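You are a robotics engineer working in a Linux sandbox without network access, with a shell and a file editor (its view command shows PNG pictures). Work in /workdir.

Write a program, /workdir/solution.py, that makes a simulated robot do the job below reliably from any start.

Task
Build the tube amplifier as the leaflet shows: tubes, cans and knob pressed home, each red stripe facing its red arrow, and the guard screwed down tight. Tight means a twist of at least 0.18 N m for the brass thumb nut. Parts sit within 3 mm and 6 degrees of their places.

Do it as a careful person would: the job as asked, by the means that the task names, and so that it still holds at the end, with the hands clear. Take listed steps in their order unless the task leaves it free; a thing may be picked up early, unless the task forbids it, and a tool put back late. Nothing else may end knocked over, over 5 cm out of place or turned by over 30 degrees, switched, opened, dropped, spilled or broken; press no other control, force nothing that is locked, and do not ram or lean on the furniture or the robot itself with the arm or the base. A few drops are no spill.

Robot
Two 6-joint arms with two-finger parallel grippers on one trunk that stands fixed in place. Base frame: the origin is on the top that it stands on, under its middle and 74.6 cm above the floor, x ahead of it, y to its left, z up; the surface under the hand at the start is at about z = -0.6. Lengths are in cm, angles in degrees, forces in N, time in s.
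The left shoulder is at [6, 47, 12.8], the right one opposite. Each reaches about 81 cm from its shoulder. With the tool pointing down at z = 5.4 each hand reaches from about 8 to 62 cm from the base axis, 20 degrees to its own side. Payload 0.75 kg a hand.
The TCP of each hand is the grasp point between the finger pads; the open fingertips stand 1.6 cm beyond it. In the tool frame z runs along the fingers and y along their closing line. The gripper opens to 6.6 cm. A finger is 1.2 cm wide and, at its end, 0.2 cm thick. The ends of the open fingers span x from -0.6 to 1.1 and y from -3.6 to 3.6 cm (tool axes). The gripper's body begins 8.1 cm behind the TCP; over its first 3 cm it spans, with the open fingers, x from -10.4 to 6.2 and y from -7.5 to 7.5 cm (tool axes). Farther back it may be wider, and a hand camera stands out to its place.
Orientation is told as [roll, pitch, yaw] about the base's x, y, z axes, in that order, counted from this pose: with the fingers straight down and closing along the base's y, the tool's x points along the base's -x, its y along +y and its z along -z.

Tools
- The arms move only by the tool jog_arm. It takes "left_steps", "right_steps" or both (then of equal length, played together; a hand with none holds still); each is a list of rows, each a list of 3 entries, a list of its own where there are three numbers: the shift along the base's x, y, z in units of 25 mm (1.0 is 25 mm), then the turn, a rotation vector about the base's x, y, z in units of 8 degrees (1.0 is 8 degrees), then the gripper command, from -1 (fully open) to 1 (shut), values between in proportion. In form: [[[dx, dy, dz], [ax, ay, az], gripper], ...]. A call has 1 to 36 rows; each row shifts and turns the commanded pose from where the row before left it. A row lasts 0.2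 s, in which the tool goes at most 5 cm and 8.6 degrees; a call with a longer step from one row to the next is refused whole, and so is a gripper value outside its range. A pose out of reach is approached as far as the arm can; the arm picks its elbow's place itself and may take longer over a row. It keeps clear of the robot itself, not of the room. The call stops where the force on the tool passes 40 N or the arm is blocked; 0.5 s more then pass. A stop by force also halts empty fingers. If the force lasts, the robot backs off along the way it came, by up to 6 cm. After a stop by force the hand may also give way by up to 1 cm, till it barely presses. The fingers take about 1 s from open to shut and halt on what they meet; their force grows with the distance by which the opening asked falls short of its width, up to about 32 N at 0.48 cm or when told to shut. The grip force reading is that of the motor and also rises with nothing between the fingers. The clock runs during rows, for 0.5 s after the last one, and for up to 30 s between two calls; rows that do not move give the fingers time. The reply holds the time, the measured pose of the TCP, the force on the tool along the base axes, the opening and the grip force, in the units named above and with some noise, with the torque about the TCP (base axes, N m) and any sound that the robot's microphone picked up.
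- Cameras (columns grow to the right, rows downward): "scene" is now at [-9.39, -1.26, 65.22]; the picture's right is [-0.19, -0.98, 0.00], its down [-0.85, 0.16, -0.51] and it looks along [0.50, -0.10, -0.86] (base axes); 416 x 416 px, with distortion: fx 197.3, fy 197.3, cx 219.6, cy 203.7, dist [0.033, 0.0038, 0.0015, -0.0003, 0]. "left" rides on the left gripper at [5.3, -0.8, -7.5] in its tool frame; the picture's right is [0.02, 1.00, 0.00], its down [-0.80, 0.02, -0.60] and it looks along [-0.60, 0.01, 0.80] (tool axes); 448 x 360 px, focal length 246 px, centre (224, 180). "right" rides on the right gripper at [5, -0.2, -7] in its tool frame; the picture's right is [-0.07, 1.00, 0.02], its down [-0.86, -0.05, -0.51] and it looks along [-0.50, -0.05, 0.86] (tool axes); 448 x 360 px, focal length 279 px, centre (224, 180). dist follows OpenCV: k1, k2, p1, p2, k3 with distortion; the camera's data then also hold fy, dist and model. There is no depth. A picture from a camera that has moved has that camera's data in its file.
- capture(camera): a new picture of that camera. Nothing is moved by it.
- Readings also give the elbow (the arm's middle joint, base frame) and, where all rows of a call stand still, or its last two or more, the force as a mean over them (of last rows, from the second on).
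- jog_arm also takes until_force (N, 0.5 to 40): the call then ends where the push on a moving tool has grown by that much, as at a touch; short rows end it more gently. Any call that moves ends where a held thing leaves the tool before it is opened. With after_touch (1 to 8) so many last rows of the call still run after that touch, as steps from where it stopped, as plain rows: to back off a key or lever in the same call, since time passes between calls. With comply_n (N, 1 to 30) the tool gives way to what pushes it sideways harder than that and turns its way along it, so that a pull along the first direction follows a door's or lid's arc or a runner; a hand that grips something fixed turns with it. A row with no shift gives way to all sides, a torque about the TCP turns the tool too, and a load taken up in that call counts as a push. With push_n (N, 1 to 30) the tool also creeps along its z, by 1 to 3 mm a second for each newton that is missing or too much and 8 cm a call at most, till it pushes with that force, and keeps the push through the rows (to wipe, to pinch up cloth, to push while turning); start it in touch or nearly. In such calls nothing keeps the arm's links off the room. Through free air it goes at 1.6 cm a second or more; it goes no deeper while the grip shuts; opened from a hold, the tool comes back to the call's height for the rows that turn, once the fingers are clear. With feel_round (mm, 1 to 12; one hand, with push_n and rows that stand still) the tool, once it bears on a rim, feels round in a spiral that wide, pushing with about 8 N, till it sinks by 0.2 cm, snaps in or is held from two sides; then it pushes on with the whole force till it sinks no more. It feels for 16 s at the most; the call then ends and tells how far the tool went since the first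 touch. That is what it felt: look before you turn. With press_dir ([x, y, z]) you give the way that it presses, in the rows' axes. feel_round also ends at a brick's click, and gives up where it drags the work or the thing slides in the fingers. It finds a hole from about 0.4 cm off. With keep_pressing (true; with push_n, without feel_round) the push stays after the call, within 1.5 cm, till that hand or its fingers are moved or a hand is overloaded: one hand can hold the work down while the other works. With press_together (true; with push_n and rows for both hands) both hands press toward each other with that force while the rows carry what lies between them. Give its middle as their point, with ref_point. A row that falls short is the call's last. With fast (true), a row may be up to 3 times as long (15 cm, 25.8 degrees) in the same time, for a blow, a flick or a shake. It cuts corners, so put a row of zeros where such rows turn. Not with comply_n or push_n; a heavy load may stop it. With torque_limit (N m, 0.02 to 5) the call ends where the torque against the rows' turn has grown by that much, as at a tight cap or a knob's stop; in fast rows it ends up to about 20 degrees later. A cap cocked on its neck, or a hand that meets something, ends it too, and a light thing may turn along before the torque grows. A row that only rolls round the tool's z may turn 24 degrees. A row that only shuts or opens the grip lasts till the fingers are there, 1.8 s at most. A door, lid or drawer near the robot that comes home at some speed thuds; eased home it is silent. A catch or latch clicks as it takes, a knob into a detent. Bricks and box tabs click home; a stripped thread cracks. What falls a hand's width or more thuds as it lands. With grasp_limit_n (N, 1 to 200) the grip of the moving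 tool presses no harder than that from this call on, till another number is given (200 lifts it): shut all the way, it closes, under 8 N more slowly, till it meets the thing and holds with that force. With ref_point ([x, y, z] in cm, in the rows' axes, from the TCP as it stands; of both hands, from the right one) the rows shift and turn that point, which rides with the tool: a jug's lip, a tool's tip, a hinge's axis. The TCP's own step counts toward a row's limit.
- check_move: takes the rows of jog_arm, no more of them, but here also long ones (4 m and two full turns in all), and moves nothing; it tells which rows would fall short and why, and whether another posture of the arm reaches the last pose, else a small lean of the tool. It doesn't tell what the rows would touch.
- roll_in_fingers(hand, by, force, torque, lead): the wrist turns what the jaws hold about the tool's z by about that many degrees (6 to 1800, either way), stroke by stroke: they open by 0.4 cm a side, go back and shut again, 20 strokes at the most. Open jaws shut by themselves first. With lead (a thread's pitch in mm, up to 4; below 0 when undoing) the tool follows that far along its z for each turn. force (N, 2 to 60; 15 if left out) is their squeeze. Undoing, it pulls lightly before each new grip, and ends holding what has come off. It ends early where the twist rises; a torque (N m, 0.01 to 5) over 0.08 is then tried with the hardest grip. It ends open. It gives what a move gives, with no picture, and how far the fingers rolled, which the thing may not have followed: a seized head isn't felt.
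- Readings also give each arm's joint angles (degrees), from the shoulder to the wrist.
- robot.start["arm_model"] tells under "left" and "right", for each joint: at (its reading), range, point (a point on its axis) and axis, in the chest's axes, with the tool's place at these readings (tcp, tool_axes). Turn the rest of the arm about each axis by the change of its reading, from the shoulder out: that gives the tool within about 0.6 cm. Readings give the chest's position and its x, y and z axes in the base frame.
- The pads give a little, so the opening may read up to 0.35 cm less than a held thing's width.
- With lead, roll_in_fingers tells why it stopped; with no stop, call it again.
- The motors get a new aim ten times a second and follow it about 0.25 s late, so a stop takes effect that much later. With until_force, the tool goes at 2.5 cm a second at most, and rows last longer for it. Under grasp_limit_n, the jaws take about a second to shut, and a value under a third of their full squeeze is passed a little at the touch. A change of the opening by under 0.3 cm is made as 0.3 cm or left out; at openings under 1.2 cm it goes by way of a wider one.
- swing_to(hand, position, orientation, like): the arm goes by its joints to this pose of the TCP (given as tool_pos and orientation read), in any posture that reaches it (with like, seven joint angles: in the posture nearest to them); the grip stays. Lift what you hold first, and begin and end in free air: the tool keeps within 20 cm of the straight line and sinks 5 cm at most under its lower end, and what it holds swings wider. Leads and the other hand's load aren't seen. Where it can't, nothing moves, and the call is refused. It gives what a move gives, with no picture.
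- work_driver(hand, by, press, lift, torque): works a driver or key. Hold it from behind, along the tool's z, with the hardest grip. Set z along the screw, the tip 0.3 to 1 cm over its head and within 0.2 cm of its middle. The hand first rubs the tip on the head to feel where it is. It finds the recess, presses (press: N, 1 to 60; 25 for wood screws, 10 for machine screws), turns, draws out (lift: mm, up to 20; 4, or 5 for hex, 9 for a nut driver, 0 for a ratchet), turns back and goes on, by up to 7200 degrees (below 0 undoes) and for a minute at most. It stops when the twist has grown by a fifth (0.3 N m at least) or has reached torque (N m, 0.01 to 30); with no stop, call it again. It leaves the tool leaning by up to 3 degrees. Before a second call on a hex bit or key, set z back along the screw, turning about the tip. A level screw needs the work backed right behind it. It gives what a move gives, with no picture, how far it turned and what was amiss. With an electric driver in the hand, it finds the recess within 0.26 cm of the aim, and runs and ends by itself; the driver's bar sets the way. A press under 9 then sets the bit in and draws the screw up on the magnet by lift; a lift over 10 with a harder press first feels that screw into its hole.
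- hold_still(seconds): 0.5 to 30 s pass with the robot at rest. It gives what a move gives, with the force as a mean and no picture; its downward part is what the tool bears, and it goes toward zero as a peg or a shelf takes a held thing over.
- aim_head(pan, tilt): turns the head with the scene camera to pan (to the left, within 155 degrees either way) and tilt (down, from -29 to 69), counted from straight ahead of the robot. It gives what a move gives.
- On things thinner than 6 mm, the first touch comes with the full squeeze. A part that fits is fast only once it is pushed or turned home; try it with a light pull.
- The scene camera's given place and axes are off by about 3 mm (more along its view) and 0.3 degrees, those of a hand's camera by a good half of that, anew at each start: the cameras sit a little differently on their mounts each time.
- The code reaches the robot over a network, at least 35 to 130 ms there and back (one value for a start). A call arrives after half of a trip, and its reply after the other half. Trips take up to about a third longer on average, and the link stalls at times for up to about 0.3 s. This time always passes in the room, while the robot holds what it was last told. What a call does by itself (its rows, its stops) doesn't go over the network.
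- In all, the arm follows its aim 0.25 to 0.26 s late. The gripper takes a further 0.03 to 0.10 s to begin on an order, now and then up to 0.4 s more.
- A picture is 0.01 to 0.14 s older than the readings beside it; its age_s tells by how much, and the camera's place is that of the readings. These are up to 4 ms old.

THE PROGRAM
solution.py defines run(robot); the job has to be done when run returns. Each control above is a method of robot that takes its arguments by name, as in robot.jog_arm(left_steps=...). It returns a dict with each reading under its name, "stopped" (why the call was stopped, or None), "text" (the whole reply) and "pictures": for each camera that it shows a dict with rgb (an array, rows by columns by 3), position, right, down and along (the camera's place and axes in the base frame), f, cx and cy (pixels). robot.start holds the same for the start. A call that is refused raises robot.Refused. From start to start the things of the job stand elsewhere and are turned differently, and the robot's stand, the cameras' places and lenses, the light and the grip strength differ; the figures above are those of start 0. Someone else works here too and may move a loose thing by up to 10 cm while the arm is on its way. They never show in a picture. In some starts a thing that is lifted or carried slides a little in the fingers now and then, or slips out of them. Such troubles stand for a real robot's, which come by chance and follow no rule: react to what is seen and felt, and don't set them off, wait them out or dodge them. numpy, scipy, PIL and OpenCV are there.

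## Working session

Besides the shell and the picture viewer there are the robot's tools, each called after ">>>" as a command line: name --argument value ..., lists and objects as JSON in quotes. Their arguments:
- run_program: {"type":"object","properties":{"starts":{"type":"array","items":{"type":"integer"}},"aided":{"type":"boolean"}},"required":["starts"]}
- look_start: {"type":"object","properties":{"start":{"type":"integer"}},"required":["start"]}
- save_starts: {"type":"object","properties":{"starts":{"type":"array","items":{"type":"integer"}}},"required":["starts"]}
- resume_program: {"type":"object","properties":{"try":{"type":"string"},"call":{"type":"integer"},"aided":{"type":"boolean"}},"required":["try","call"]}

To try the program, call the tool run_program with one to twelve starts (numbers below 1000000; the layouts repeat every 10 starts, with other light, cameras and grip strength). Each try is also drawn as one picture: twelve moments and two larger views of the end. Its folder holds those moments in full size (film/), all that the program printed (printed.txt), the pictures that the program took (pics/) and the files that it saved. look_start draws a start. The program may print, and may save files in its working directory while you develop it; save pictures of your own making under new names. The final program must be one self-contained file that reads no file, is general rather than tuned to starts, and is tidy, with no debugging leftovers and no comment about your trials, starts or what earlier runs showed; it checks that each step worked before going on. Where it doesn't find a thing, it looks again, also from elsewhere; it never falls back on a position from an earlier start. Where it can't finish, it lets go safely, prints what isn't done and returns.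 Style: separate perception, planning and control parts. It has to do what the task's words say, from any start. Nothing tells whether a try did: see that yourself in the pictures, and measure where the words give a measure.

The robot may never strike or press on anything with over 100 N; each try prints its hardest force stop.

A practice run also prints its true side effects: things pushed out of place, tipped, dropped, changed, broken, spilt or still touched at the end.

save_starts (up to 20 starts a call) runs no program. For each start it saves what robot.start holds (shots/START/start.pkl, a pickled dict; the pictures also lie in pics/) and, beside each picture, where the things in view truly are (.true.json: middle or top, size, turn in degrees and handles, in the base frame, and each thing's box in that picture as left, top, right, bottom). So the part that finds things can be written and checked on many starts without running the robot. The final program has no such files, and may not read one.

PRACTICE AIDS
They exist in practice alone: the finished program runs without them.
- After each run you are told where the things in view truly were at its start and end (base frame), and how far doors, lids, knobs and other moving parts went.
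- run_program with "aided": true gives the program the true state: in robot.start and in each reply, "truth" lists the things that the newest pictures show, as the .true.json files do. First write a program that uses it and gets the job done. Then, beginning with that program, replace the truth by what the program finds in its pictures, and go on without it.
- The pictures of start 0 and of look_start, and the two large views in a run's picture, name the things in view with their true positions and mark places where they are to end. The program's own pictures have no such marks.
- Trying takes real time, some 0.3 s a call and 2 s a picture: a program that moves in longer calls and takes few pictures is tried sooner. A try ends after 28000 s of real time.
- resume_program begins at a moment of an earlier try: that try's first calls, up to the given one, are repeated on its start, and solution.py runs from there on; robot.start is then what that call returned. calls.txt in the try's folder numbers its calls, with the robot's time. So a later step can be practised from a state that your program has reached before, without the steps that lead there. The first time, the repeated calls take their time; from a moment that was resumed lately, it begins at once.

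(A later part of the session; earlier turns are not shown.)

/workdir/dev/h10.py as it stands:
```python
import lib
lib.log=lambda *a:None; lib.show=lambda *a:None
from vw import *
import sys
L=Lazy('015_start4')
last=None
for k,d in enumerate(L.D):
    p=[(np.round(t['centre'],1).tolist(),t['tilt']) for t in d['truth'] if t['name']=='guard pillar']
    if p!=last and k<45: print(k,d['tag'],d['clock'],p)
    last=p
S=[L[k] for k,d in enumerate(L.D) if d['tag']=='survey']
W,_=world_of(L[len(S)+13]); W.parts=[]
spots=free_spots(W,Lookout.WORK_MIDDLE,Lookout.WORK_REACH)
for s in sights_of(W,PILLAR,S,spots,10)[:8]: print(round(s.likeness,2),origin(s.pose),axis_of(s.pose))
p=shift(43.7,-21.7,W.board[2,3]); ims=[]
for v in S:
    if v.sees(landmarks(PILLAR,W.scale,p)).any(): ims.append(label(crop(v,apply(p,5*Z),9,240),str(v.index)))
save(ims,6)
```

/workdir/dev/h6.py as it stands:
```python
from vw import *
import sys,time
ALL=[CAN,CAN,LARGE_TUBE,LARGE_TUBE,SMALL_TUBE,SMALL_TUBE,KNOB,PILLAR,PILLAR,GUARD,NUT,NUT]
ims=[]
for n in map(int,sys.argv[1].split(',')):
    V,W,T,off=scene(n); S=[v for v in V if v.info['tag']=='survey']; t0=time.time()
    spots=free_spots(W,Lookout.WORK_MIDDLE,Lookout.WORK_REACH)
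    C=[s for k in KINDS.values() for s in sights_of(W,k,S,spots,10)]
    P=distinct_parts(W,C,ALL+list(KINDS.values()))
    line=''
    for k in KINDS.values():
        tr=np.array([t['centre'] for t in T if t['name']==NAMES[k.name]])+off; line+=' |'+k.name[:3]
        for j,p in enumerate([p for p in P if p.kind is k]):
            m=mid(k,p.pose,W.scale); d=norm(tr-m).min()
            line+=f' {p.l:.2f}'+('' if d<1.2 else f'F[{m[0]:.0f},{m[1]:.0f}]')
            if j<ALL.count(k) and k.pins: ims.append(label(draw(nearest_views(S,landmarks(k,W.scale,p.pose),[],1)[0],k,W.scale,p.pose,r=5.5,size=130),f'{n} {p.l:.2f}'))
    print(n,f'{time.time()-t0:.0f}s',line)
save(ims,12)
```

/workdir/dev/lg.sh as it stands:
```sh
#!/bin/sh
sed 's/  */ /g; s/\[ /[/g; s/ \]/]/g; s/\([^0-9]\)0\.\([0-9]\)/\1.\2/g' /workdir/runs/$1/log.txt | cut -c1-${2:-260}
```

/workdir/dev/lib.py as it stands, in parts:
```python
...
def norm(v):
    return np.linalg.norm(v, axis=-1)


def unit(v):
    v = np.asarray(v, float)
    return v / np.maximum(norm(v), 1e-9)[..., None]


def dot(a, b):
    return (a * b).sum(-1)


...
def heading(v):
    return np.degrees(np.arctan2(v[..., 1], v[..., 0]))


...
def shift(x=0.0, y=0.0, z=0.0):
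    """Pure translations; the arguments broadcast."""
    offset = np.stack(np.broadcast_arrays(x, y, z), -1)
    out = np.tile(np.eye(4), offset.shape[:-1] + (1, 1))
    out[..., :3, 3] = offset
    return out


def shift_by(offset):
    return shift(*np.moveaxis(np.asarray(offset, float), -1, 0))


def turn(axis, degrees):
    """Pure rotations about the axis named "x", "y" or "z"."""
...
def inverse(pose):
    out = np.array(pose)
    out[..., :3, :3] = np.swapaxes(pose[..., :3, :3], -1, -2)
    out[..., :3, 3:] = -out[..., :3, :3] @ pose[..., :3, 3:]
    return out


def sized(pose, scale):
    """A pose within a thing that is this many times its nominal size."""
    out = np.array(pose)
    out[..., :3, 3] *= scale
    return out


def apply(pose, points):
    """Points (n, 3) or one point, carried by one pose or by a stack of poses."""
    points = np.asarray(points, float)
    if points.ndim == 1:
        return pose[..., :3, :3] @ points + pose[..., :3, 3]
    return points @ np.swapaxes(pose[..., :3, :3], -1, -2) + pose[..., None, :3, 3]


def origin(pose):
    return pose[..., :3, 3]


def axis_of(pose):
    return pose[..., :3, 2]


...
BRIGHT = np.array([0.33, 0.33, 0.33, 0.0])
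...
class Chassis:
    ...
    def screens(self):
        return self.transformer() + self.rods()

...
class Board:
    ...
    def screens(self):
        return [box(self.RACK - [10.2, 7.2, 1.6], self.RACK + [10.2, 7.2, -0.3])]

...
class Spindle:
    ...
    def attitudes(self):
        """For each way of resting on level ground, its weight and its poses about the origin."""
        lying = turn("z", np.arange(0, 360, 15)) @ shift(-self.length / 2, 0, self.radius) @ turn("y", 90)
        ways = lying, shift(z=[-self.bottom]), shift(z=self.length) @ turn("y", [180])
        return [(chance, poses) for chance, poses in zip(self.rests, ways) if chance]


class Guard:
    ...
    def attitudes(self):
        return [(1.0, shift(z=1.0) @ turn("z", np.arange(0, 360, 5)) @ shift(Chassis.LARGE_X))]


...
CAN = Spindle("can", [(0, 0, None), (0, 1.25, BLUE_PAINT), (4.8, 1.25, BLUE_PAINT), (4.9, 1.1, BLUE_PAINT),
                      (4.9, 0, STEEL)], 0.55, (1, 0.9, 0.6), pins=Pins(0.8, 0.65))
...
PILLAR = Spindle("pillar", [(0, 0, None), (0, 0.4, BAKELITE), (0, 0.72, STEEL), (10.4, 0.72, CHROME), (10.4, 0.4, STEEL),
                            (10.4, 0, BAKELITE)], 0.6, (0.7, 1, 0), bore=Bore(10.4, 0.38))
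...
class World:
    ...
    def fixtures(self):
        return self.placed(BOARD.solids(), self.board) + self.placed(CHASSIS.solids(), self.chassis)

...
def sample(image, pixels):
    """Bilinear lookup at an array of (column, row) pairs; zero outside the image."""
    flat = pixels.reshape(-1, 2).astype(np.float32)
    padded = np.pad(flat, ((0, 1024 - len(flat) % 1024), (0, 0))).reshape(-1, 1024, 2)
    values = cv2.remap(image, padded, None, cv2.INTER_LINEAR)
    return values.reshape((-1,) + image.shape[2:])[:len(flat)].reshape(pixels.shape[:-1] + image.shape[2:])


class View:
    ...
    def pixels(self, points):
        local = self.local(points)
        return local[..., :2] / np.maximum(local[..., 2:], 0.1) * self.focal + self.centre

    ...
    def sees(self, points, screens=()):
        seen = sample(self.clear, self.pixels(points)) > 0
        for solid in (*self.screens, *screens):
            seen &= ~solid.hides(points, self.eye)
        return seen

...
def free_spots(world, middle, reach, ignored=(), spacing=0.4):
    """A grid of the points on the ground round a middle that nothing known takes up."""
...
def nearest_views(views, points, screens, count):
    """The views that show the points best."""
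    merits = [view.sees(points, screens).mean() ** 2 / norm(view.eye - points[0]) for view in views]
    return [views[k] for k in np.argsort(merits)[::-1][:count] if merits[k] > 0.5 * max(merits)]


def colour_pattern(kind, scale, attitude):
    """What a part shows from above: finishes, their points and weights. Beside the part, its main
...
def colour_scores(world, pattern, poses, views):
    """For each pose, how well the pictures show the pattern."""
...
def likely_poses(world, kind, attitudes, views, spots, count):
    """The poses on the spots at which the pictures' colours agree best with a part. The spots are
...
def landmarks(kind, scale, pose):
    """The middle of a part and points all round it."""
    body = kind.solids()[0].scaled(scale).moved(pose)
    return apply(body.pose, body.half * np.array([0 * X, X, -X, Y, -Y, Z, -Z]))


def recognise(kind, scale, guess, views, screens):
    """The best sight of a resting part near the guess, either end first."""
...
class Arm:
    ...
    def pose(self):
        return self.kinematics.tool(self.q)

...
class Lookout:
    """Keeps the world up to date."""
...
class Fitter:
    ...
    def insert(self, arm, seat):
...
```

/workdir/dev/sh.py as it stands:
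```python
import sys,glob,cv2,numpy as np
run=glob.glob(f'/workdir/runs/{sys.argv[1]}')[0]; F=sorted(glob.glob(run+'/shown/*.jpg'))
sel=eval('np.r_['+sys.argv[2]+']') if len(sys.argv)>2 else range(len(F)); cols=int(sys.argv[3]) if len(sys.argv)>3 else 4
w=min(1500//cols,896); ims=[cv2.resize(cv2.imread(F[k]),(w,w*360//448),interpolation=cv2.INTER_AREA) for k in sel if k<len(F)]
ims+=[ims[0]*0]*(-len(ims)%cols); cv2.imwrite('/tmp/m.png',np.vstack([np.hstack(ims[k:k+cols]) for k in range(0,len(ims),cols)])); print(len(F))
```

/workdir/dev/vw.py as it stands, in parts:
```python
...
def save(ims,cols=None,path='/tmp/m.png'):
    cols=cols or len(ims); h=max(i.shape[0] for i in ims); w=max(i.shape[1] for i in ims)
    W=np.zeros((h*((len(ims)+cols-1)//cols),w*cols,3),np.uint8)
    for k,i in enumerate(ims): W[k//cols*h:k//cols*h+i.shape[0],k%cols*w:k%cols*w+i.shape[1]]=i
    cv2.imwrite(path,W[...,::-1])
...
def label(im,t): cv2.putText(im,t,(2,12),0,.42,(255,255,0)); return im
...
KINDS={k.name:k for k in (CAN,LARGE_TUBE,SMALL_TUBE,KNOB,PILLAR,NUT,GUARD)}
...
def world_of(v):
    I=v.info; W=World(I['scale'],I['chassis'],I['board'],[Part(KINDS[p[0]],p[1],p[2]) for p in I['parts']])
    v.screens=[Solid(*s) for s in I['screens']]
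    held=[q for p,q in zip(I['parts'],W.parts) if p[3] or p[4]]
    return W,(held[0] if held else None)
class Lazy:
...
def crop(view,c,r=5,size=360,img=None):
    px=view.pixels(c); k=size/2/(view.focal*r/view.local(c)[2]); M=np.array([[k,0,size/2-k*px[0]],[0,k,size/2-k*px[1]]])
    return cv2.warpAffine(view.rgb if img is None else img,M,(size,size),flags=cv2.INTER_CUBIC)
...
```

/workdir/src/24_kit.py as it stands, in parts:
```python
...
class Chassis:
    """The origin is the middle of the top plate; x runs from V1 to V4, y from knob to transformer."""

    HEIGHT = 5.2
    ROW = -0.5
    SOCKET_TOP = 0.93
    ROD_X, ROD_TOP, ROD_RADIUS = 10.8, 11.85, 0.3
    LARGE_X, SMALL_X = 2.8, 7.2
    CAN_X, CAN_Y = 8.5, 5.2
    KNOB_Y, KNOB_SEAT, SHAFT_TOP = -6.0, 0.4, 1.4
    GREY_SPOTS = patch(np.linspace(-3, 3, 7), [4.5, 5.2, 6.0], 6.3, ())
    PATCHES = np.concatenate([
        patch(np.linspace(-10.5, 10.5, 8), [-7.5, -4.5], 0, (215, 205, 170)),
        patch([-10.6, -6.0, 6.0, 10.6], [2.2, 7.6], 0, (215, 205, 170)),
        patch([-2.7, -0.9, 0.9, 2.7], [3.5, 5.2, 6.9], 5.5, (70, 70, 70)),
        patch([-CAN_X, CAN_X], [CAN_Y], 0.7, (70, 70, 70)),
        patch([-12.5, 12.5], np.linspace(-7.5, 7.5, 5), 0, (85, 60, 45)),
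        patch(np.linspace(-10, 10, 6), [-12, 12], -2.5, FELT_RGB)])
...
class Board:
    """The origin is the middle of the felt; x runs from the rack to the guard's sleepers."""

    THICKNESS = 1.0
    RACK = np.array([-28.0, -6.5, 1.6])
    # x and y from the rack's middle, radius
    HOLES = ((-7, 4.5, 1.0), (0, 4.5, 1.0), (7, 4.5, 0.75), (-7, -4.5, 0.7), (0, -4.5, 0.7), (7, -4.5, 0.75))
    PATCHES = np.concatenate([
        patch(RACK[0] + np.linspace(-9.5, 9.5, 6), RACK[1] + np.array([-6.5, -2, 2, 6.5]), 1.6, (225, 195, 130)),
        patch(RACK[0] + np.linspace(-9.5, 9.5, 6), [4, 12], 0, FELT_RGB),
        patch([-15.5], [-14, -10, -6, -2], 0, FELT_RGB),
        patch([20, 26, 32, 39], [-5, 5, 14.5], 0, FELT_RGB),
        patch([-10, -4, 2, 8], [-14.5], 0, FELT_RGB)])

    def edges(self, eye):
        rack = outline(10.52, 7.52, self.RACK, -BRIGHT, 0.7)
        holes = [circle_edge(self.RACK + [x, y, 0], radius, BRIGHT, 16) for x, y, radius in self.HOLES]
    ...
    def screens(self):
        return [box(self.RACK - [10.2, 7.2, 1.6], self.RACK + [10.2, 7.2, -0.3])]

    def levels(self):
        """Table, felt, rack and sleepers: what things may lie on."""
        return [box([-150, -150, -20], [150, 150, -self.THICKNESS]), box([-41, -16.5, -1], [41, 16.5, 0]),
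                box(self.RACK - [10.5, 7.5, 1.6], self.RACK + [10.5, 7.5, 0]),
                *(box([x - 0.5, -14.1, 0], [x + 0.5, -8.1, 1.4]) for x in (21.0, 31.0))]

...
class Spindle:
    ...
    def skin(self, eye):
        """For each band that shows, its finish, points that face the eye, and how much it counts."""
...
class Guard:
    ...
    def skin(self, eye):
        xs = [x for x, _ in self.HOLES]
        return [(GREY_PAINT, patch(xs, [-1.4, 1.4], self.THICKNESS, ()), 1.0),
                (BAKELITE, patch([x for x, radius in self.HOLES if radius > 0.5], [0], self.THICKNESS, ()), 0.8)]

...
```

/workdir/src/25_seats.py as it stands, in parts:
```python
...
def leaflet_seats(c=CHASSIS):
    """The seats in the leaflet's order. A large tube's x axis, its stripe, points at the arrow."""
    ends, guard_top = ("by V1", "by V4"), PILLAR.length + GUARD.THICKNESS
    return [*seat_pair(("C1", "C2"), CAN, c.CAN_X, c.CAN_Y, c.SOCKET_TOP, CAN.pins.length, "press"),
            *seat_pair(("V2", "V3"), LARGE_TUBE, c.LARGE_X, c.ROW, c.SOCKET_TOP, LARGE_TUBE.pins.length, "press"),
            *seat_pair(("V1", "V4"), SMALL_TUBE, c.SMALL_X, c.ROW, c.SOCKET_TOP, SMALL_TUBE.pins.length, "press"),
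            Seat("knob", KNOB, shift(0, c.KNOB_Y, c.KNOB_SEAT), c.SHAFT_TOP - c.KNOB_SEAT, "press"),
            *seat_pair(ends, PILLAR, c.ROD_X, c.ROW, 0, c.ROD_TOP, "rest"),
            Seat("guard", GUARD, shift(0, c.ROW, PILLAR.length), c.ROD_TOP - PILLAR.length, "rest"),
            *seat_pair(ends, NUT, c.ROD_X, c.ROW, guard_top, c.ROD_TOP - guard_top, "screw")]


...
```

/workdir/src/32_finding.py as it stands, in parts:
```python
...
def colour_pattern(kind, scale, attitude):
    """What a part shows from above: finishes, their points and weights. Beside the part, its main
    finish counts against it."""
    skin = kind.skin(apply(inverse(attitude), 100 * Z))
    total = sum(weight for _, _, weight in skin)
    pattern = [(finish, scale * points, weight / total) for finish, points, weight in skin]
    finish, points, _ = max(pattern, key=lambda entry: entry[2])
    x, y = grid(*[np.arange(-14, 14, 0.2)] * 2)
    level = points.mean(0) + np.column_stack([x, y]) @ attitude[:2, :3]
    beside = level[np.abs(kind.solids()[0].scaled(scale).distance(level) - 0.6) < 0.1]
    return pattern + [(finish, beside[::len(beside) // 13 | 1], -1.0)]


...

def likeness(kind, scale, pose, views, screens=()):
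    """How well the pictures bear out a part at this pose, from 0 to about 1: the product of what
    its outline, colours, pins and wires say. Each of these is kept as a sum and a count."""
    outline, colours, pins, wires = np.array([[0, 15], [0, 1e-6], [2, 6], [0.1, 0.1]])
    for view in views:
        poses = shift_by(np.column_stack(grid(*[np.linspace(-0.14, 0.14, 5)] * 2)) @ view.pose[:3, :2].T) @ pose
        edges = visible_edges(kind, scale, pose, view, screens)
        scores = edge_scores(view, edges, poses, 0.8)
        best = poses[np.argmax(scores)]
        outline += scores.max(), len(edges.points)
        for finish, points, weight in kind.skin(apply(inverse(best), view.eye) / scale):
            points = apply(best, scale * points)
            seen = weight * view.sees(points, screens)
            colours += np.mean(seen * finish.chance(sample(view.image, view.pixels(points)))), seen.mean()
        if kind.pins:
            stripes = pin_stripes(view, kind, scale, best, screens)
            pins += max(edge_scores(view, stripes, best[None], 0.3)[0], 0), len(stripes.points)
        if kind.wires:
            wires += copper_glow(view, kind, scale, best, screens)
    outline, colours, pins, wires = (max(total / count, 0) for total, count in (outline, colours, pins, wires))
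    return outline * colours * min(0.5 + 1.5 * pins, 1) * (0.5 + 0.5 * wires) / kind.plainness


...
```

View /tmp/m.png

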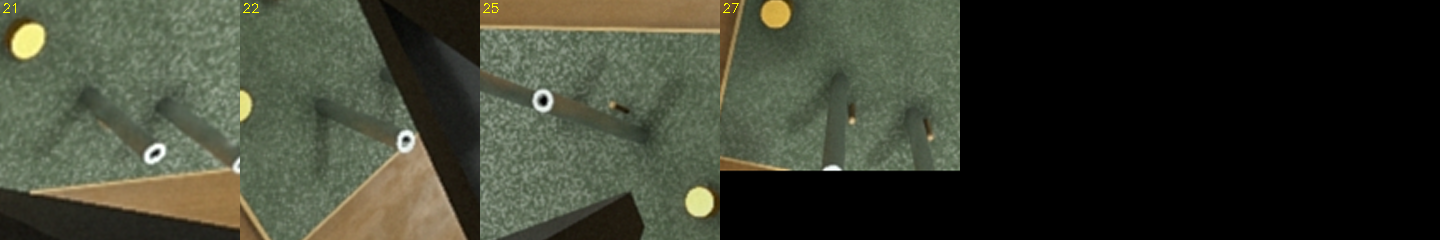

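```bash
cd /workdir/dev && cat > h11.py <<'EOF'
import lib
lib.log=lambda *a:None; lib.show=lambda *a:None
from vw import *
L=Lazy('015_start4')
S=[L[k] for k,d in enumerate(L.D) if d['tag']=='survey']
W,_=world_of(L[len(S)+13]); W.parts=[]
spots=free_spots(W,Lookout.WORK_MIDDLE,Lookout.WORK_REACH)
print(len(spots), [ (solid.pose[:3,3]) for solid in W.fixtures()[5:7]])
att=sized(PILLAR.attitudes()[1][1],W.scale); pat=colour_pattern(PILLAR,W.scale,att[0])
print([(len(p),round(w,2)) for f,p,w in pat])
for g in likely_poses(W,PILLAR,PILLAR.attitudes()[1][1],S,spots,10):
    ch=nearest_views(S,landmarks(PILLAR,W.scale,g),W.screens(),3)
    s=recognise(PILLAR,W.scale,g,ch,W.screens())
    print(origin(g),colour_scores(W,pat,g[None],S),[v.index for v in ch],round(s.likeness,2),origin(s.pose),axis_of(s.pose))
near=spots[norm(spots-[43.7,-21.9,0])<1]
print(np.c_[near,colour_scores(W,pat,shift_by(near),S)])
EOF
python3 h11.py
```

```text
36017 [array([ 45.49, -13.54,   1.  ]), array([ 45.47, -20.73,   1.  ])]
[(12, np.float64(0.6)), (12, np.float64(0.4)), (12, -1.0)]
[ 45.4  -14.8    0.04] [0.37] [23, 25, 21] 0.92 [ 45.33 -14.96   0.11] [-0.01  0.01  1.  ]
[13.8  42.   -0.91] [0.33] [15] 0.0 [14.07 42.34 -0.9 ] [-0.05 -0.08  1.  ]
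[35.4  31.2   1.58] [0.3] [14, 12, 18] 0.0 [37.76 31.1   1.93] [-0.4   0.04  0.91]
[ 19.4  -52.4   -0.91] [0.29] [26] 0.0 [ 19.15 -52.52  -0.88] [0.03 0.03 1.  ]
[15.   43.6  -0.91] [0.29] [15, 13] 0.0 [14.94 44.7  -0.88] [ 0.04 -0.17  0.98]
[ 22.2  -47.2   -0.91] [0.27] [25, 27] 0.0 [ 22.99 -47.53  -1.1 ] [0.03 0.02 1.  ]
[ 17.8  -54.4   -0.91] [0.27] [26] 0.1 [ 16.17 -53.09  -0.51] [ 0.28 -0.25  0.92]
[16.6  56.   -0.91] [0.27] [18, 13, 15] 0.0 [18.61 57.31 -0.82] [-0.31 -0.1   0.95]
[ 21.   -55.2   -0.91] [0.27] [26] 0.0 [ 21.49 -54.99  -0.85] [-0.1  -0.06  0.99]
[ 17.4  -37.6   -0.91] [0.26] [27, 25, 22] 0.0 [ 17.59 -36.83  -0.88] [-0.09 -0.02  1.  ]
[[ 43.   -22.4    0.04   0.05]
 [ 43.   -22.     0.04   0.03]
 [ 43.   -21.6    0.04   0.02]
 [ 43.   -21.2    0.04  -0.03]
 [ 43.4  -22.8    0.04  -0.03]
 [ 43.4  -22.4    0.04   0.01]
 [ 43.4  -22.     0.04   0.12]
 [ 43.4  -21.6    0.04   0.15]
 [ 43.4  -21.2    0.04   0.01]
 [ 43.8  -22.8    0.04  -0.03]
 [ 43.8  -22.4    0.04   0.01]
 [ 43.8  -22.     0.04   0.15]
 [ 43.8  -21.6    0.04   0.2 ]
 [ 43.8  -21.2    0.04   0.03]
 [ 44.2  -22.4    0.04  -0.04]
 [ 44.2  -22.     0.04   0.02]
 [ 44.2  -21.6    0.04   0.04]
 [ 44.2  -21.2    0.04  -0.02]
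 [ 44.6  -22.     0.04  -0.04]
 [ 44.6  -21.6    0.04  -0.03]]
```

```bash
cd /workdir/runs && for d in 009* 010* 011* 012* 013* 014* 015*; do echo $d $(stat -c %y $d/solution.py | cut -c12-19) $(stat -c %y $d/pics/$(ls $d/pics | head -1) | cut -c12-19) $(stat -c %y $d/pics/$(ls $d/pics | tail -1) | cut -c12-19) $(stat -c %y $d/film.png | cut -c12-19) $(tail -1 $d/calls.txt | cut -c1-50); done; df -h /workdir | tail -1; du -sh /workdir/runs
```

```text
009_start7 09:10:19 00:00:00 00:00:00 00:00:00 118 279.5 s jog_arm
010_start10 09:13:57 00:00:00 00:00:00 00:00:00 127 286.6 s jog_arm
010_start11 09:14:15 00:00:00 00:00:00 00:00:00 129 290.0 s jog_arm
010_start12 09:14:16 00:00:00 00:00:00 00:00:00 124 281.0 s jog_arm
010_start13 09:13:58 00:00:00 00:00:00 00:00:00 121 287.9 s jog_arm
010_start14 09:13:56 00:00:00 00:00:00 00:00:00 124 275.2 s jog_arm
010_start15 09:14:13 00:00:00 00:00:00 00:00:00 122 278.8 s jog_arm
010_start16 09:14:30 00:00:00 00:00:00 00:00:00 121 270.6 s jog_arm
010_start18 09:14:14 00:00:00 00:00:00 00:00:00 123 279.6 s jog_arm
010_start19 09:13:56 00:00:00 00:00:00 00:00:00 126 293.7 s jog_arm
011_start3 09:46:43 00:00:00 00:00:00 00:00:00 176 403.4 s jog_arm
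012_start0 10:00:54 00:00:00 00:00:00 00:00:00 272 141.1 s check_move
013_start5 10:29:15 00:00:00 00:00:00 00:00:00 450 903.7 s jog_arm
014_start4 10:48:37 00:00:00 00:00:00 00:00:00 213 481.9 s capture
014_start5 10:48:26 00:00:00 00:00:00 00:00:00 198 450.1 s capture
015_start4 11:01:14 00:00:00 00:00:00 00:00:00 277 589.8 s jog_arm
015_start5 11:01:13 00:00:00 00:00:00 00:00:00 202 475.2 s jog_arm
/dev/vda        252G  2.5G   79G   4% /
1.1G	/workdir/runs
```

```bash
cd /workdir && sh dev/lg.sh 015_start5 170 | sed -n '2,32p'; echo; sh dev/lg.sh 013_start5 150 | grep -A22 'seating cost' | grep -v 'hold\|take\|pass\| at \|shut' | head -30;  echo; sh dev/lg.sh 014_start5 150 | grep -A14 'chassis' | head -24
```

```text
== can C1 69 174.7 0
 confirm .72 [-.03 .05 -.08] 2
 pick 3.6 right 90@[.1,.0,1.0] 4.5 [23.24 -8.65 1.51]
 take: off [-.04 -.03 .03 -.04 .09 .11] 1.05
 at [.13 -.08 -.06 -.25 -.13 .22]
 shut 2.26 31.9
 seating cost inf
 pass 4.0 17@[.0,.0,3.9] [19.07 10.24 6.96]
 hold 33 [.1 -0. -.09 -0. -1.3 .03] .41 .49 2 err [-.1 .1 -0. .3] [0. .1 -.1 -.8]
 take: off [-.05 .03 -.02 -.07 0. .07] .88
 at [.04 .06 -.06 -.28 -.1 -.03]
 shut 2.33 32.0
 hold 36 [.16 .01 -.01 .03 -.63 .01] .55 .38 2 err [-.2 -.2 -.1 .5] [-0. -.2 -.1 .9]
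 seating cost 1.3
 chassis [-.02 .04 .02 .02 .01 .1] .92 98
 hover [.02 -0. 1.22 .21 -.12 -.11] T[-0. .1 .9] t1 y-77
 down -2 [.07 -.25 .87 -.44 -.49 .22] [19.0, -19.5, 4.8] T[.1 -.1 .6] t1 y-76
 down 2 [.02 -.14 .72 -.3 -.54 -.12] [18.2, -19.2, 7.4] T[-0. 0. .4] t1 y-77
 hover [.01 .02 1.19 .5 .1 .13] T[.1 .1 .9] t1 y-76
 down -2 [.02 -.14 .85 -.52 -.36 .61] [8.4, -8.3, .2] T[.1 0. .5] t2 y-76
 down 2 [-.03 -.05 .84 -.3 -.3 .39] [5.1, -5.0, 1.5] T[.1 .1 .5] t1 y-76
 hover [.11 -.14 1.37 -.41 -.12 -.1] T[.4 0. 1.1] t1 y-77
 down -2 [.05 -.29 .88 -1.39 -.32 .27] [17.3, -16.1, 6.6] T[.3 0. .6] t1 y-77
 down 2 [-.11 -.22 .7 -.99 -.47 .18] [13.4, -15.1, 7.8] T[.1 0. .4] t0 y-77
 hover [-.08 -0. 1.32 .06 .09 -.02] T[-.2 .3 .9] t1 y-78
 down -2 [.08 -.18 .95 -1.07 -.57 .23] [17.2, -16.9, 5.0] T[-0. .2 .5] t3 y-78
 down 2 [.03 -.1 .9 -.7 -.76 .09] [9.9, -11.0, 3.6] T[-.1 .2 .5] t2 y-78
 hover [-.02 .02 1.28 -.02 -.3 .02] T[-.1 0. .9] t2 y-78
 down -2 [-.01 -.3 1.07 -1.14 -.45 .37] [13.1, -13.4, 5.0] T[-.1 -.3 .7] t2 y-78
 down 2 [-.01 -.3 1.07 -1.06 -.84 .22] [6.4, -8.0, 5.0] T[-.1 -.3 .7] t3 y-78
SETBACK the can C1 did not go in

 seating cost inf
 seating cost 2.1
 chassis [.11 -.05 -.01] .55 82
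 chassis [.13 -.02 0.] .57 74
 hover [-.04 -0. 1.14 -.11 .43 -.27]
 press 0 [-.08 .06 .73] [15.7, 15.2, 6.6] 
 press 5 [-.09 -.03 .63] [9.4, 12.2, 6.1] 
 press 10 [-.16 -.22 .55] [2.5, 3.0, 6.7] 
 press 15 [-.24 -.52 .41] [-9.6, -7.6, 8.3] 
 press 20 [-.26 -.77 .2] [5.4, 9.5, 19.5] 
 chassis [.16 .03 -.1] .77 78
 down [-.02 -.38 .36 8.85 -3.5 1.]
== can C2 119 287.9 13
 confirm .62 [.01 .07 -.23] 1
 # 124 check_move 295.8 left hand would fall short: row 6, 7, 8 (row 6: the arm would meet the other arm; short by 2.1 cm and 5.0 degrees; no clear po
 # 125 check_move 295.8 left hand would fall short: row 7, 8 (row 7: the arm would meet the other arm; short by 6.2 cm and 2.0 degrees; no clear postu
 # 126 check_move 295.8 left hand would fall short: row 7, 8 (row 7: the arm would meet the other arm; short by 11.9 cm and 27.0 degrees; no clear pos
 # 127 check_move 295.8 left hand would fall short: row 7, 8 (row 7: the arm would meet the other arm; short by 8.2 cm and 19.0 degrees; no clear post
 # 128 check_move 295.8 left hand would fall short: row 7, 8 (row 7: the arm would meet the other arm; short by 8.2 cm and 19.0 degrees; no clear post
 # 129 check_move 295.8 left hand would fall short: row 7, 8 (row 7: the arm would meet the other arm; short by 11.6 cm and 7.0 degrees; no clear post
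 # 130 check_move 295.8 left hand would fall short: row 6, 7, 8 (row 6: the arm would meet the other arm; short by 2.1 cm and 5.0 degrees; no clear po
--
 seating cost inf
 seating cost inf
 seating cost .3
 chassis [-.05 -.04 .19] .5 272
 chassis [-.03 -.03 .2] .46 244
 hover [-.01 -.01 1.13 .26 -.09 -.04]
 press 0 [.01 .01 .45] [6.5, 5.4, 8.9] 
 press 5 [-0. .01 .3] [8.7, 7.3, 17.2] 
```

```bash
cd /workdir/dev && cat > h12.py <<'EOF'
from vw import *
for run in ('015_start4','015_start5','013_start5','014_start5','014_start4'):
    L=Lazy(run); d=L.D[-1]; print(run,'scale',round(d['scale'],3),'chassis',origin(d['chassis']),'board z',d['board'][2,3].round(2))
    T={}
    for d in L.D[-12:]:
        for t in d['truth']: T[t['name'],round(t['centre'][0]/3),round(t['centre'][1]/3)]=t
    for t in T.values():
        if t['foot_top_z'][0]>3 and t['foot_top_z'][0]<19 and t['tilt']<5 or 'amplifier c' in t['name'] or 'board' in t['name']: print('  ',t['name'],t['centre'],t['foot_top_z'],t.get('size'))
EOF
python3 h12.py
```

```text
015_start4 scale 0.958 chassis [40.3  12.04  5.03] board z 0.04
   amplifier chassis [40.3, 13.0, 8.4] [0.3, 16.6] [24.7, 16.6, 16.3]
   guard pillar [38.9, 23.3, 10.0] [5.0, 15.0] [1.4, 1.4, 10.0]
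   tube guard [26.4, -16.5, 4.1] [3.7, 4.4] [23.3, 3.8, 0.5]
   volume knob [34.6, 12.5, 6.2] [5.3, 7.1] [2.9, 2.9, 1.7]Traceback (most recent call last):
  File "/workdir/dev/h12.py", line 8, in <module>
    if t['foot_top_z'][0]>3 and t['foot_top_z'][0]<19 and t['tilt']<5 or 'amplifier c' in t['name'] or 'board' in t['name']: print('  ',t['name'],t['centre'],t['foot_top_z'],t.get('size'))
       ~^^^^^^^^^^^^^^
KeyError: 'foot_top_z'
```

```bash
cd /workdir/dev && sed -i "s/        if t\['foot_top_z'\]\[0\]>3/        if 'foot_top_z' not in t: continue\n        if t['foot_top_z'][0]>3/" h12.py && python3 h12.py | tail -n +6; python3 - <<'EOF'
from vw import *
L=Lazy('015_start5')
for t in L.D[0]['truth']: print(t['name'],t.get('size'),t.get('foot_top_z'),t.get('tilt'))
EOF
python3 sh.py 015_start5 7:9 2
```

```text
   amplifier project board [36.9, 8.5, 0.7] [-0.7, 2.2] [78.5, 31.6, 2.9]
   tube guard [39.6, 12.0, 18.9] [18.6, 19.2] [23.3, 3.8, 0.5]
015_start5 scale 0.992 chassis [41.17 -8.39  5.34] board z 0.18
   amplifier chassis [40.9, -8.7, 8.7] [0.3, 17.2] [25.6, 17.3, 16.9]
   amplifier project board [37.5, -7.7, 0.8] [-0.7, 2.3] [81.4, 32.8, 3.0]
   capacitor can [45.2, 0.2, 10.8] [8.0, 13.7] [2.5, 2.5, 5.7]
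013_start5 scale 0.993 chassis [41.2  -8.34  5.33] board z 0.16
   amplifier chassis [40.9, -8.6, 8.7] [0.3, 17.2] [25.6, 17.3, 16.9]
   large vacuum tube [40.2, -5.9, 9.7] [5.3, 14.0] [3.2, 3.2, 8.6]
   large vacuum tube [40.6, -11.5, 9.7] [5.3, 14.0] [3.2, 3.2, 8.6]
   capacitor can [46.5, -16.8, 8.2] [5.4, 11.1] [2.5, 2.5, 5.7]
   amplifier project board [37.5, -7.7, 0.8] [-0.7, 2.3] [81.4, 32.8, 3.0]
   small vacuum tube [40.7, -1.6, 9.4] [6.2, 12.5] [2.1, 2.1, 6.3]
014_start5 scale 0.992 chassis [41.19 -8.37  5.38] board z 0.22
   amplifier chassis [40.9, -8.7, 8.7] [0.3, 17.2] [25.6, 17.3, 16.9]
   amplifier project board [37.5, -7.7, 0.8] [-0.7, 2.3] [81.4, 32.8, 3.0]
   small vacuum tube [39.9, -1.8, 11.2] [8.1, 14.4] [2.1, 2.1, 6.3]
014_start4 scale 0.959 chassis [40.36 12.13  5.07] board z 0.09
   amplifier chassis [40.2, 12.2, 8.4] [0.3, 16.6] [24.7, 16.6, 16.3]
   amplifier project board [36.9, 7.7, 0.7] [-0.7, 2.2] [78.5, 31.6, 2.9]
   small vacuum tube [39.2, 19.0, 8.2] [5.1, 11.2] [2.0, 2.0, 6.0]
amplifier chassis [25.6, 17.3, 16.9] [0.3, 17.2] 0
guard pillar [1.5, 1.4, 10.3] [0.3, 10.6] 0
guard pillar [1.5, 1.4, 10.3] [0.3, 10.6] 0
tube guard [24.2, 4.0, 0.5] [1.7, 2.2] 0
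large vacuum tube [3.2, 3.2, 8.6] [-0.5, 4.1] 92
large vacuum tube [3.2, 3.2, 8.6] [-0.2, 3.8] 92
small vacuum tube [2.1, 2.1, 6.3] [-1.3, 2.9] 104
small vacuum tube [2.1, 2.1, 6.3] [-0.7, 1.4] 90
capacitor can [2.5, 2.5, 5.7] [0.2, 2.8] 90
capacitor can [2.5, 2.5, 5.7] [0.2, 2.9] 90
brass thumb nut [2.6, 2.6, 1.6] [-0.7, 0.9] 0
brass thumb nut [2.6, 2.6, 1.6] [0.3, 1.9] 0
volume knob [3.0, 3.0, 1.8] [-0.7, 1.1] 0
amplifier project board [81.4, 32.8, 3.0] [-0.7, 2.3] 0
purple band t-shirt None None None
amplifier leaflet [44.5, 20.4, 28.1] [-0.7, 27.4] 0
12
```

View /tmp/m.png

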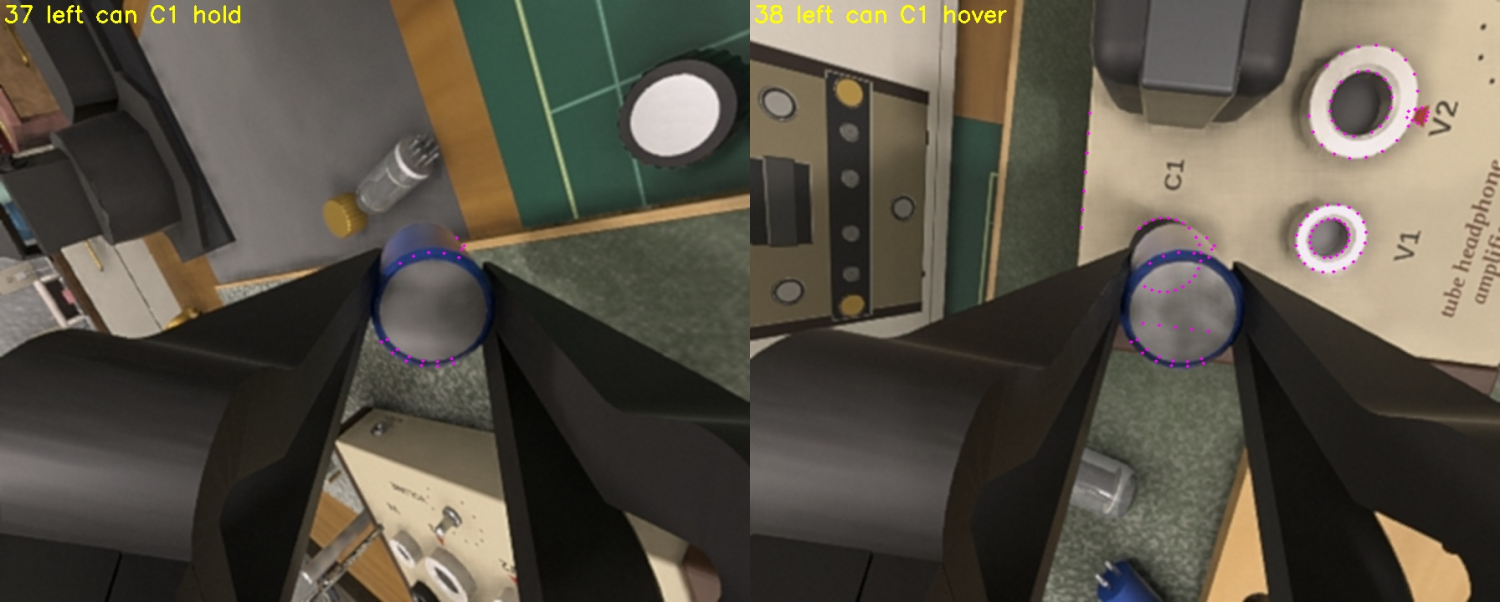

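```bash
cd /workdir/dev && cat > h13.py <<'EOF'
from vw import *
ims=[]
C=[]
for run in ('015_start4','015_start5','013_start5','014_start4'):
    L=Lazy(run); ch=L.D[-1]['chassis']; s=L.D[-1]['scale']
    for k in range(len(L)):
        for side in (-1,1):
            p=apply(ch,s*np.array([side*8.5,5.2,.9])); d=norm(origin(L.D[k]['pose'])-p)
            if d<22:
                v=L[k]; W,h=world_of(v)
                if v.sees(p+np.array([X,-X,Y,-Y]),W.screens()).all(): C.append((d,run,k,side,crop(v,p,2.2,250)))
for d,run,k,side,im in sorted(C,key=lambda c:c[0])[:6]: ims.append(label((255*(im/255.)**.55).astype(np.uint8),f'{run} {k} {side}'))
for run in ('015_start5','013_start5'):
    L=Lazy(run); n=0
    for k in range(len(L)):
        if L.D[k]['tag'].startswith('can') and n<3:
            v=L[k]; W,h=world_of(v)
            for p in W.parts:
                if p.kind is CAN and norm(v.eye-origin(p.pose))<17 and v.sees(landmarks(CAN,W.scale,p.pose))[[0,6]].all(): ims.append(crop(v,origin(p.pose),2.2,250)); n+=1
save(ims,6)
EOF
python3 h13.py; cd ..; sh dev/lg.sh 013_start5 150 | grep -A12 'hover \[-.01 -.01 1.13'
```

```text
 hover [-.01 -.01 1.13 .26 -.09 -.04]
 press 0 [.01 .01 .45] [6.5, 5.4, 8.9] 
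 press 5 [-0. .01 .3] [8.7, 7.3, 17.2] 
 press 10 [-0. .01 .31] [6.6, 4.9, 15.6] 
 press 15 [-.16 -.1 -.05] [2.4, 3.0, 17.0] 
 # 208 jog_arm 417.6 heard: snap
 press 20 [-.16 -.11 -.14] [6.6, 5.2, 23.0] snap
 chassis [-.03 -.02 .18] .42 225
 hold [-.05 -.03 .03 -.23 -1.35 -.01] .35 .37 2
 down [-.06 -.03 -.18 1.35 -.82 -.12]
== large tube V2 216 429.4 29
 confirm .67 [.06 -.04 .18] 4
 stripe .0 []
```

View /tmp/m.png

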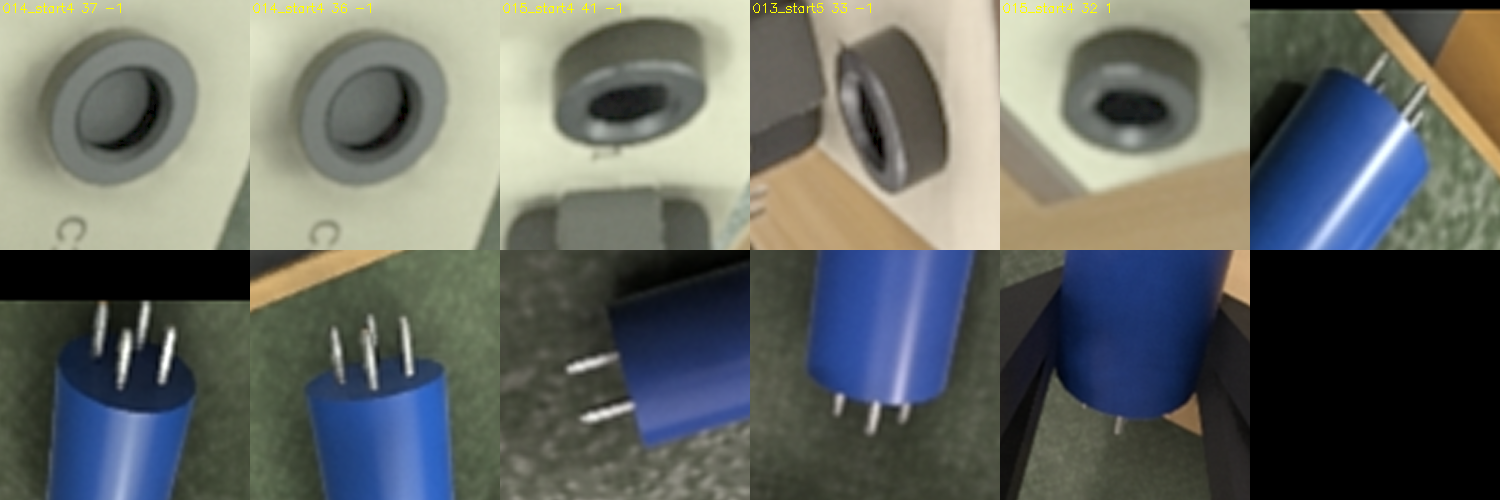

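```bash
cd /workdir/dev && cat > h13.py <<'EOF'
from vw import *
L=Lazy('015_start5'); ch=L.D[-1]['chassis']; s=L.D[-1]['scale']
c=apply(ch,s*np.array([0,-5,0.]))
o=sorted(range(12),key=lambda k: dot(unit(origin(L.D[k]['pose'])-c),ch[:3,1]))
save([crop(L[k],c,15,480) for k in o[:3]])
EOF
python3 h13.py
```

```text
(no output)
```

View /tmp/m.png

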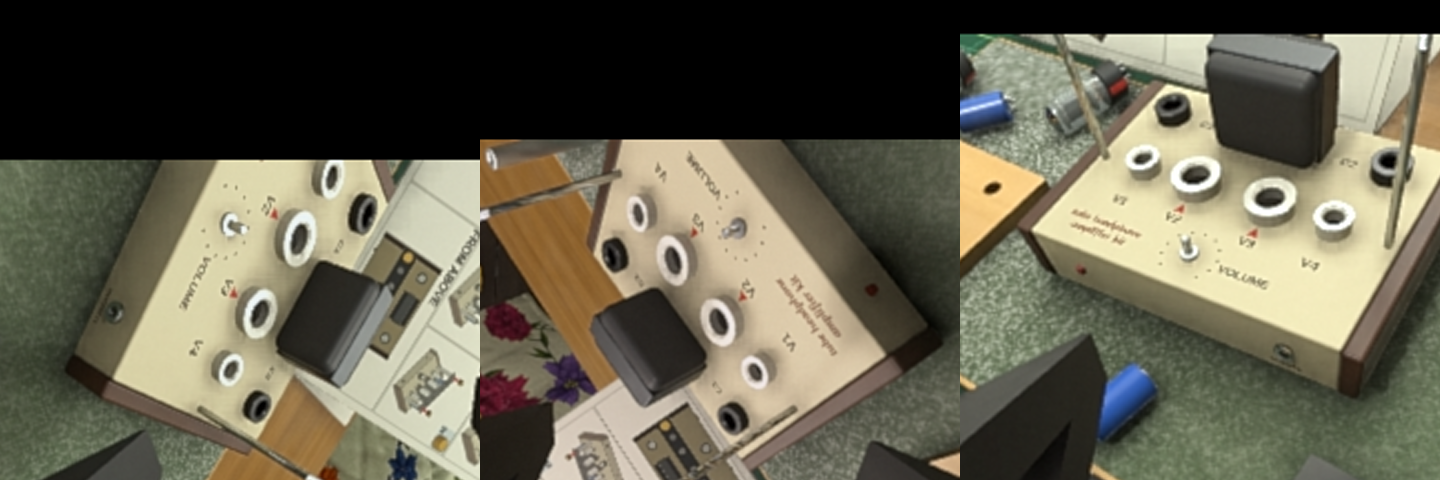

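```bash
cd /workdir && python3 - <<'EOF'
import sys; sys.path.insert(0,'/workdir/dev'); from ed import *
sub('src/24_kit.py',
 '''    HEIGHT = 5.2
    ROW = -0.5
    SOCKET_TOP = 0.93
    ROD_X, ROD_TOP, ROD_RADIUS = 10.8, 11.85, 0.3''','''    HEIGHT = 5.03
    ROW = -0.5
    SOCKET_TOP, SOCKET_SEAT = 0.93, 0.85
    ROD_X, ROD_TOP, ROD_RADIUS = 10.8, 12.0, 0.3''',
 'KNOB_Y, KNOB_SEAT, SHAFT_TOP = -6.0, 0.4, 1.4','KNOB_Y, KNOB_SEAT, SHAFT_TOP = -6.0, 0.3, 1.4',
 'RACK = np.array([-28.0, -6.5, 1.6])','RACK = np.array([-28.0, -6.5, 1.5])',
 'np.array([-6.5, -2, 2, 6.5]), 1.6,','np.array([-6.5, -2, 2, 6.5]), RACK[2],',
 'self.RACK - [10.2, 7.2, 1.6]','self.RACK - [10.2, 7.2, 1.5]',
 'self.RACK - [10.5, 7.5, 1.6]','self.RACK - [10.5, 7.5, 1.5]')
sub('src/25_seats.py','c.CAN_Y, c.SOCKET_TOP','c.CAN_Y, c.SOCKET_SEAT','c.LARGE_X, c.ROW, c.SOCKET_TOP','c.LARGE_X, c.ROW, c.SOCKET_SEAT','c.SMALL_X, c.ROW, c.SOCKET_TOP','c.SMALL_X, c.ROW, c.SOCKET_SEAT')
sub('src/32_finding.py',
'''    skin = kind.skin(apply(inverse(attitude), 100 * Z))
''','''    skin = [band for band in kind.skin(apply(inverse(attitude), 100 * Z)) if band[2] > 0.45]
''',
'''def likeness(kind''','''def sheen(view, kind, scale, pose, screens):
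    """Whether a polished part shows bands of light along it, and how much of it shows."""
    around = turn("z", heading(apply(inverse(pose), view.eye)) + np.arange(-45, 46, 15))[:, :3, 0]
    points = apply(pose @ shift(z=scale * kind.length * np.linspace(0.1, 0.9, 7)), scale * kind.radius * around)
    seen = view.sees(points[:, 3], screens)
    bands = np.tanh(np.ptp(sample(view.image, view.pixels(points)) @ BRIGHT, axis=1) / 25) ** 2
    return np.array([bands @ seen, seen.sum()])


def likeness(kind''',
'''    its outline, colours, pins and wires say. Each of these is kept as a sum and a count."""
    outline, colours, pins, wires = np.array([[0, 15], [0, 1e-6], [2, 6], [0.1, 0.1]])''',
'''    its outline, colours, pins, wires and polish say. Each of these is kept as a sum and a count."""
    clues = outline, colours, pins, wires, polish = np.array([[0, 15], [0, 1e-6], [2, 6], [0.1, 0.1], [1, 1]])''',
'''    outline, colours, pins, wires = (max(total / count, 0) for total, count in (outline, colours, pins, wires))
    return outline * colours * min(0.5 + 1.5 * pins, 1) * (0.5 + 0.5 * wires) / kind.plainness''',
'''        if kind is PILLAR and abs(pose[2, 2]) < 0.3:
            polish += sheen(view, kind, scale, best, screens)
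    outline, colours, pins, wires, polish = np.maximum(clues[:, 0] / clues[:, 1], 0)
    return outline * colours * min(0.5 + 1.5 * pins, 1) * (0.5 + 0.5 * wires) * polish / kind.plainness''')
EOF
./build.sh && cd dev && python3 - <<'EOF'
from vw import *
for k in KINDS.values():
    for ch,a in k.attitudes():
        print(k.name,[round(w,2) for f,p,w in k.skin(apply(inverse(a[0]),100*Z))])
EOF
sed -i "s/    V,W,T,off=scene(n); S=/    V,W,T,off=scene(n); W.board=shift(z=.16)@W.board; off[2]+=.16; S=/" h6.py
(python3 h6.py 0,1,2,3,4 > /tmp/a.txt &  python3 h6.py 5,6,7,8,9 > /tmp/b.txt; wait); cat /tmp/a.txt /tmp/b.txt; python3 h10.py | tail -8 | head -4
```

```text
can [np.float64(2.24), np.float64(0.33)]
can [np.float64(0.65), np.float64(1.1)]
can [np.float64(1.25)]
large tube [np.float64(1.61), np.float64(2.45), np.float64(0.68)]
large tube [np.float64(0.49), np.float64(1.35)]
small tube [np.float64(0.52), np.float64(1.89), np.float64(0.68)]
small tube [np.float64(1.05)]
knob [np.float64(1.44)]
knob [np.float64(1.05)]
knob [np.float64(1.5)]
pillar [np.float64(2.5)]
pillar [np.float64(0.6), np.float64(0.4)]
thumb nut [np.float64(1.32)]
thumb nut [np.float64(1.3)]
thumb nut [np.float64(0.35), np.float64(1.25)]
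guard [1.0, 0.8]
0 26s  |can 1.01 0.90 0.00F[23,2] |lar 0.78 0.75 0.00F[15,47] |sma 1.30 0.28 0.16F[14,38] |kno 1.04 0.00F[17,-45] |pil 1.15 1.03 0.18F[19,17] |thu 0.86 0.70 0.04F[24,22] |gua 0.91 0.27F[29,-47]
1 27s  |can 1.03 0.76 0.03F[17,-24] |lar 0.84 0.04F[15,-40] 0.00F[14,56] |sma 0.74 0.73 0.61F[41,45] |kno 1.04 0.09F[37,35] |pil 1.05 0.89 0.21F[18,3] |thu 1.26 1.20 0.07F[13,-34] |gua 0.73 0.09F[15,-48]
2 24s  |can 1.19 0.73 0.02F[15,-57] |lar 1.25 0.92 0.03F[16,39] |sma 1.23 0.51 0.06F[16,39] |kno 1.11 0.00F[42,25] |pil 1.17 0.98 0.15F[39,-6] |thu 1.31 1.20 0.12F[28,41] |gua 1.00 0.12F[51,5]
3 25s  |can 0.79 0.63 0.01F[16,30] |lar 0.83 0.73 0.00F[16,54] |sma 0.58 0.16 0.06F[16,39] |kno 1.04 0.06F[47,23] |pil 1.14 0.99 0.22F[14,8] |thu 1.25 0.90 0.23F[25,-45] |gua 0.79 0.06F[36,32]
4 26s  |can 1.20 1.11 0.01F[24,11] |lar 1.31 0.71 0.00F[16,49] |sma 0.61 0.60 0.07F[15,57] |kno 1.15 0.01F[16,-45] |pil 1.08 0.93 0.18F[17,20] |thu 1.05 0.97 0.24F[37,43] |gua 0.89 0.08F[8,-39]
5 25s  |can 0.90 0.62 0.00F[16,40] |lar 0.95 0.70 0.12F[27,-44] |sma 0.83 0.70 0.02F[57,22] |kno 1.16 0.00F[12,-57] |pil 1.10 0.98 0.11F[39,-22] |thu 1.25 1.14 0.16F[25,-67] |gua 0.95 0.13F[18,-48]
6 25s  |can 1.24 0.75 0.01F[21,36] |lar 1.08 1.01 0.06F[14,-38] |sma 0.76 0.68 0.00F[31,36] |kno 1.03 0.08F[22,17] |pil 0.99 0.69 0.14F[26,-47] |thu 1.04 1.02 0.11F[20,-38] |gua 0.87 0.07F[27,-24]
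7 23s  |can 1.07 0.96 0.02F[18,7] |lar 0.99 0.42 0.00F[33,-10] |sma 0.63 0.30 0.06F[36,-34] |kno 0.56 0.00F[16,41] |pil 1.21 1.01 0.19F[40,36] |thu 1.11 1.06 0.21F[32,-55] |gua 1.06 0.38F[15,-45]
8 24s  |can 0.96 0.86 0.00F[35,29] |lar 0.98 0.57 0.00F[29,-32] |sma 0.55 0.53 0.06F[15,37] |kno 1.18 0.01F[39,30] |pil 1.06 0.93 0.18F[17,-49] |thu 1.27 1.03 0.16F[33,38] |gua 0.80
9 23s  |can 0.99 0.88 0.18F[14,-31] |lar 0.55 0.38 0.00F[14,41] |sma 1.29 1.09 0.08F[16,-55] |kno 1.15 0.00F[16,49] |pil 1.13 1.11 0.27F[19,-36] |thu 1.35 1.06 0.06F[29,-47] |gua 0.95 0.03F[48,7]
1.0 [ 43.6  -22.02   0.24] [0.   0.01 1.  ]
0.92 [ 45.33 -14.96   0.11] [-0.01  0.01  1.  ]
0.18 [ 38.14 -32.87  -0.84] [-0.99  0.04  0.12]
0.17 [ 26.15 -32.58  -0.02] [ 1.   -0.    0.02]
```

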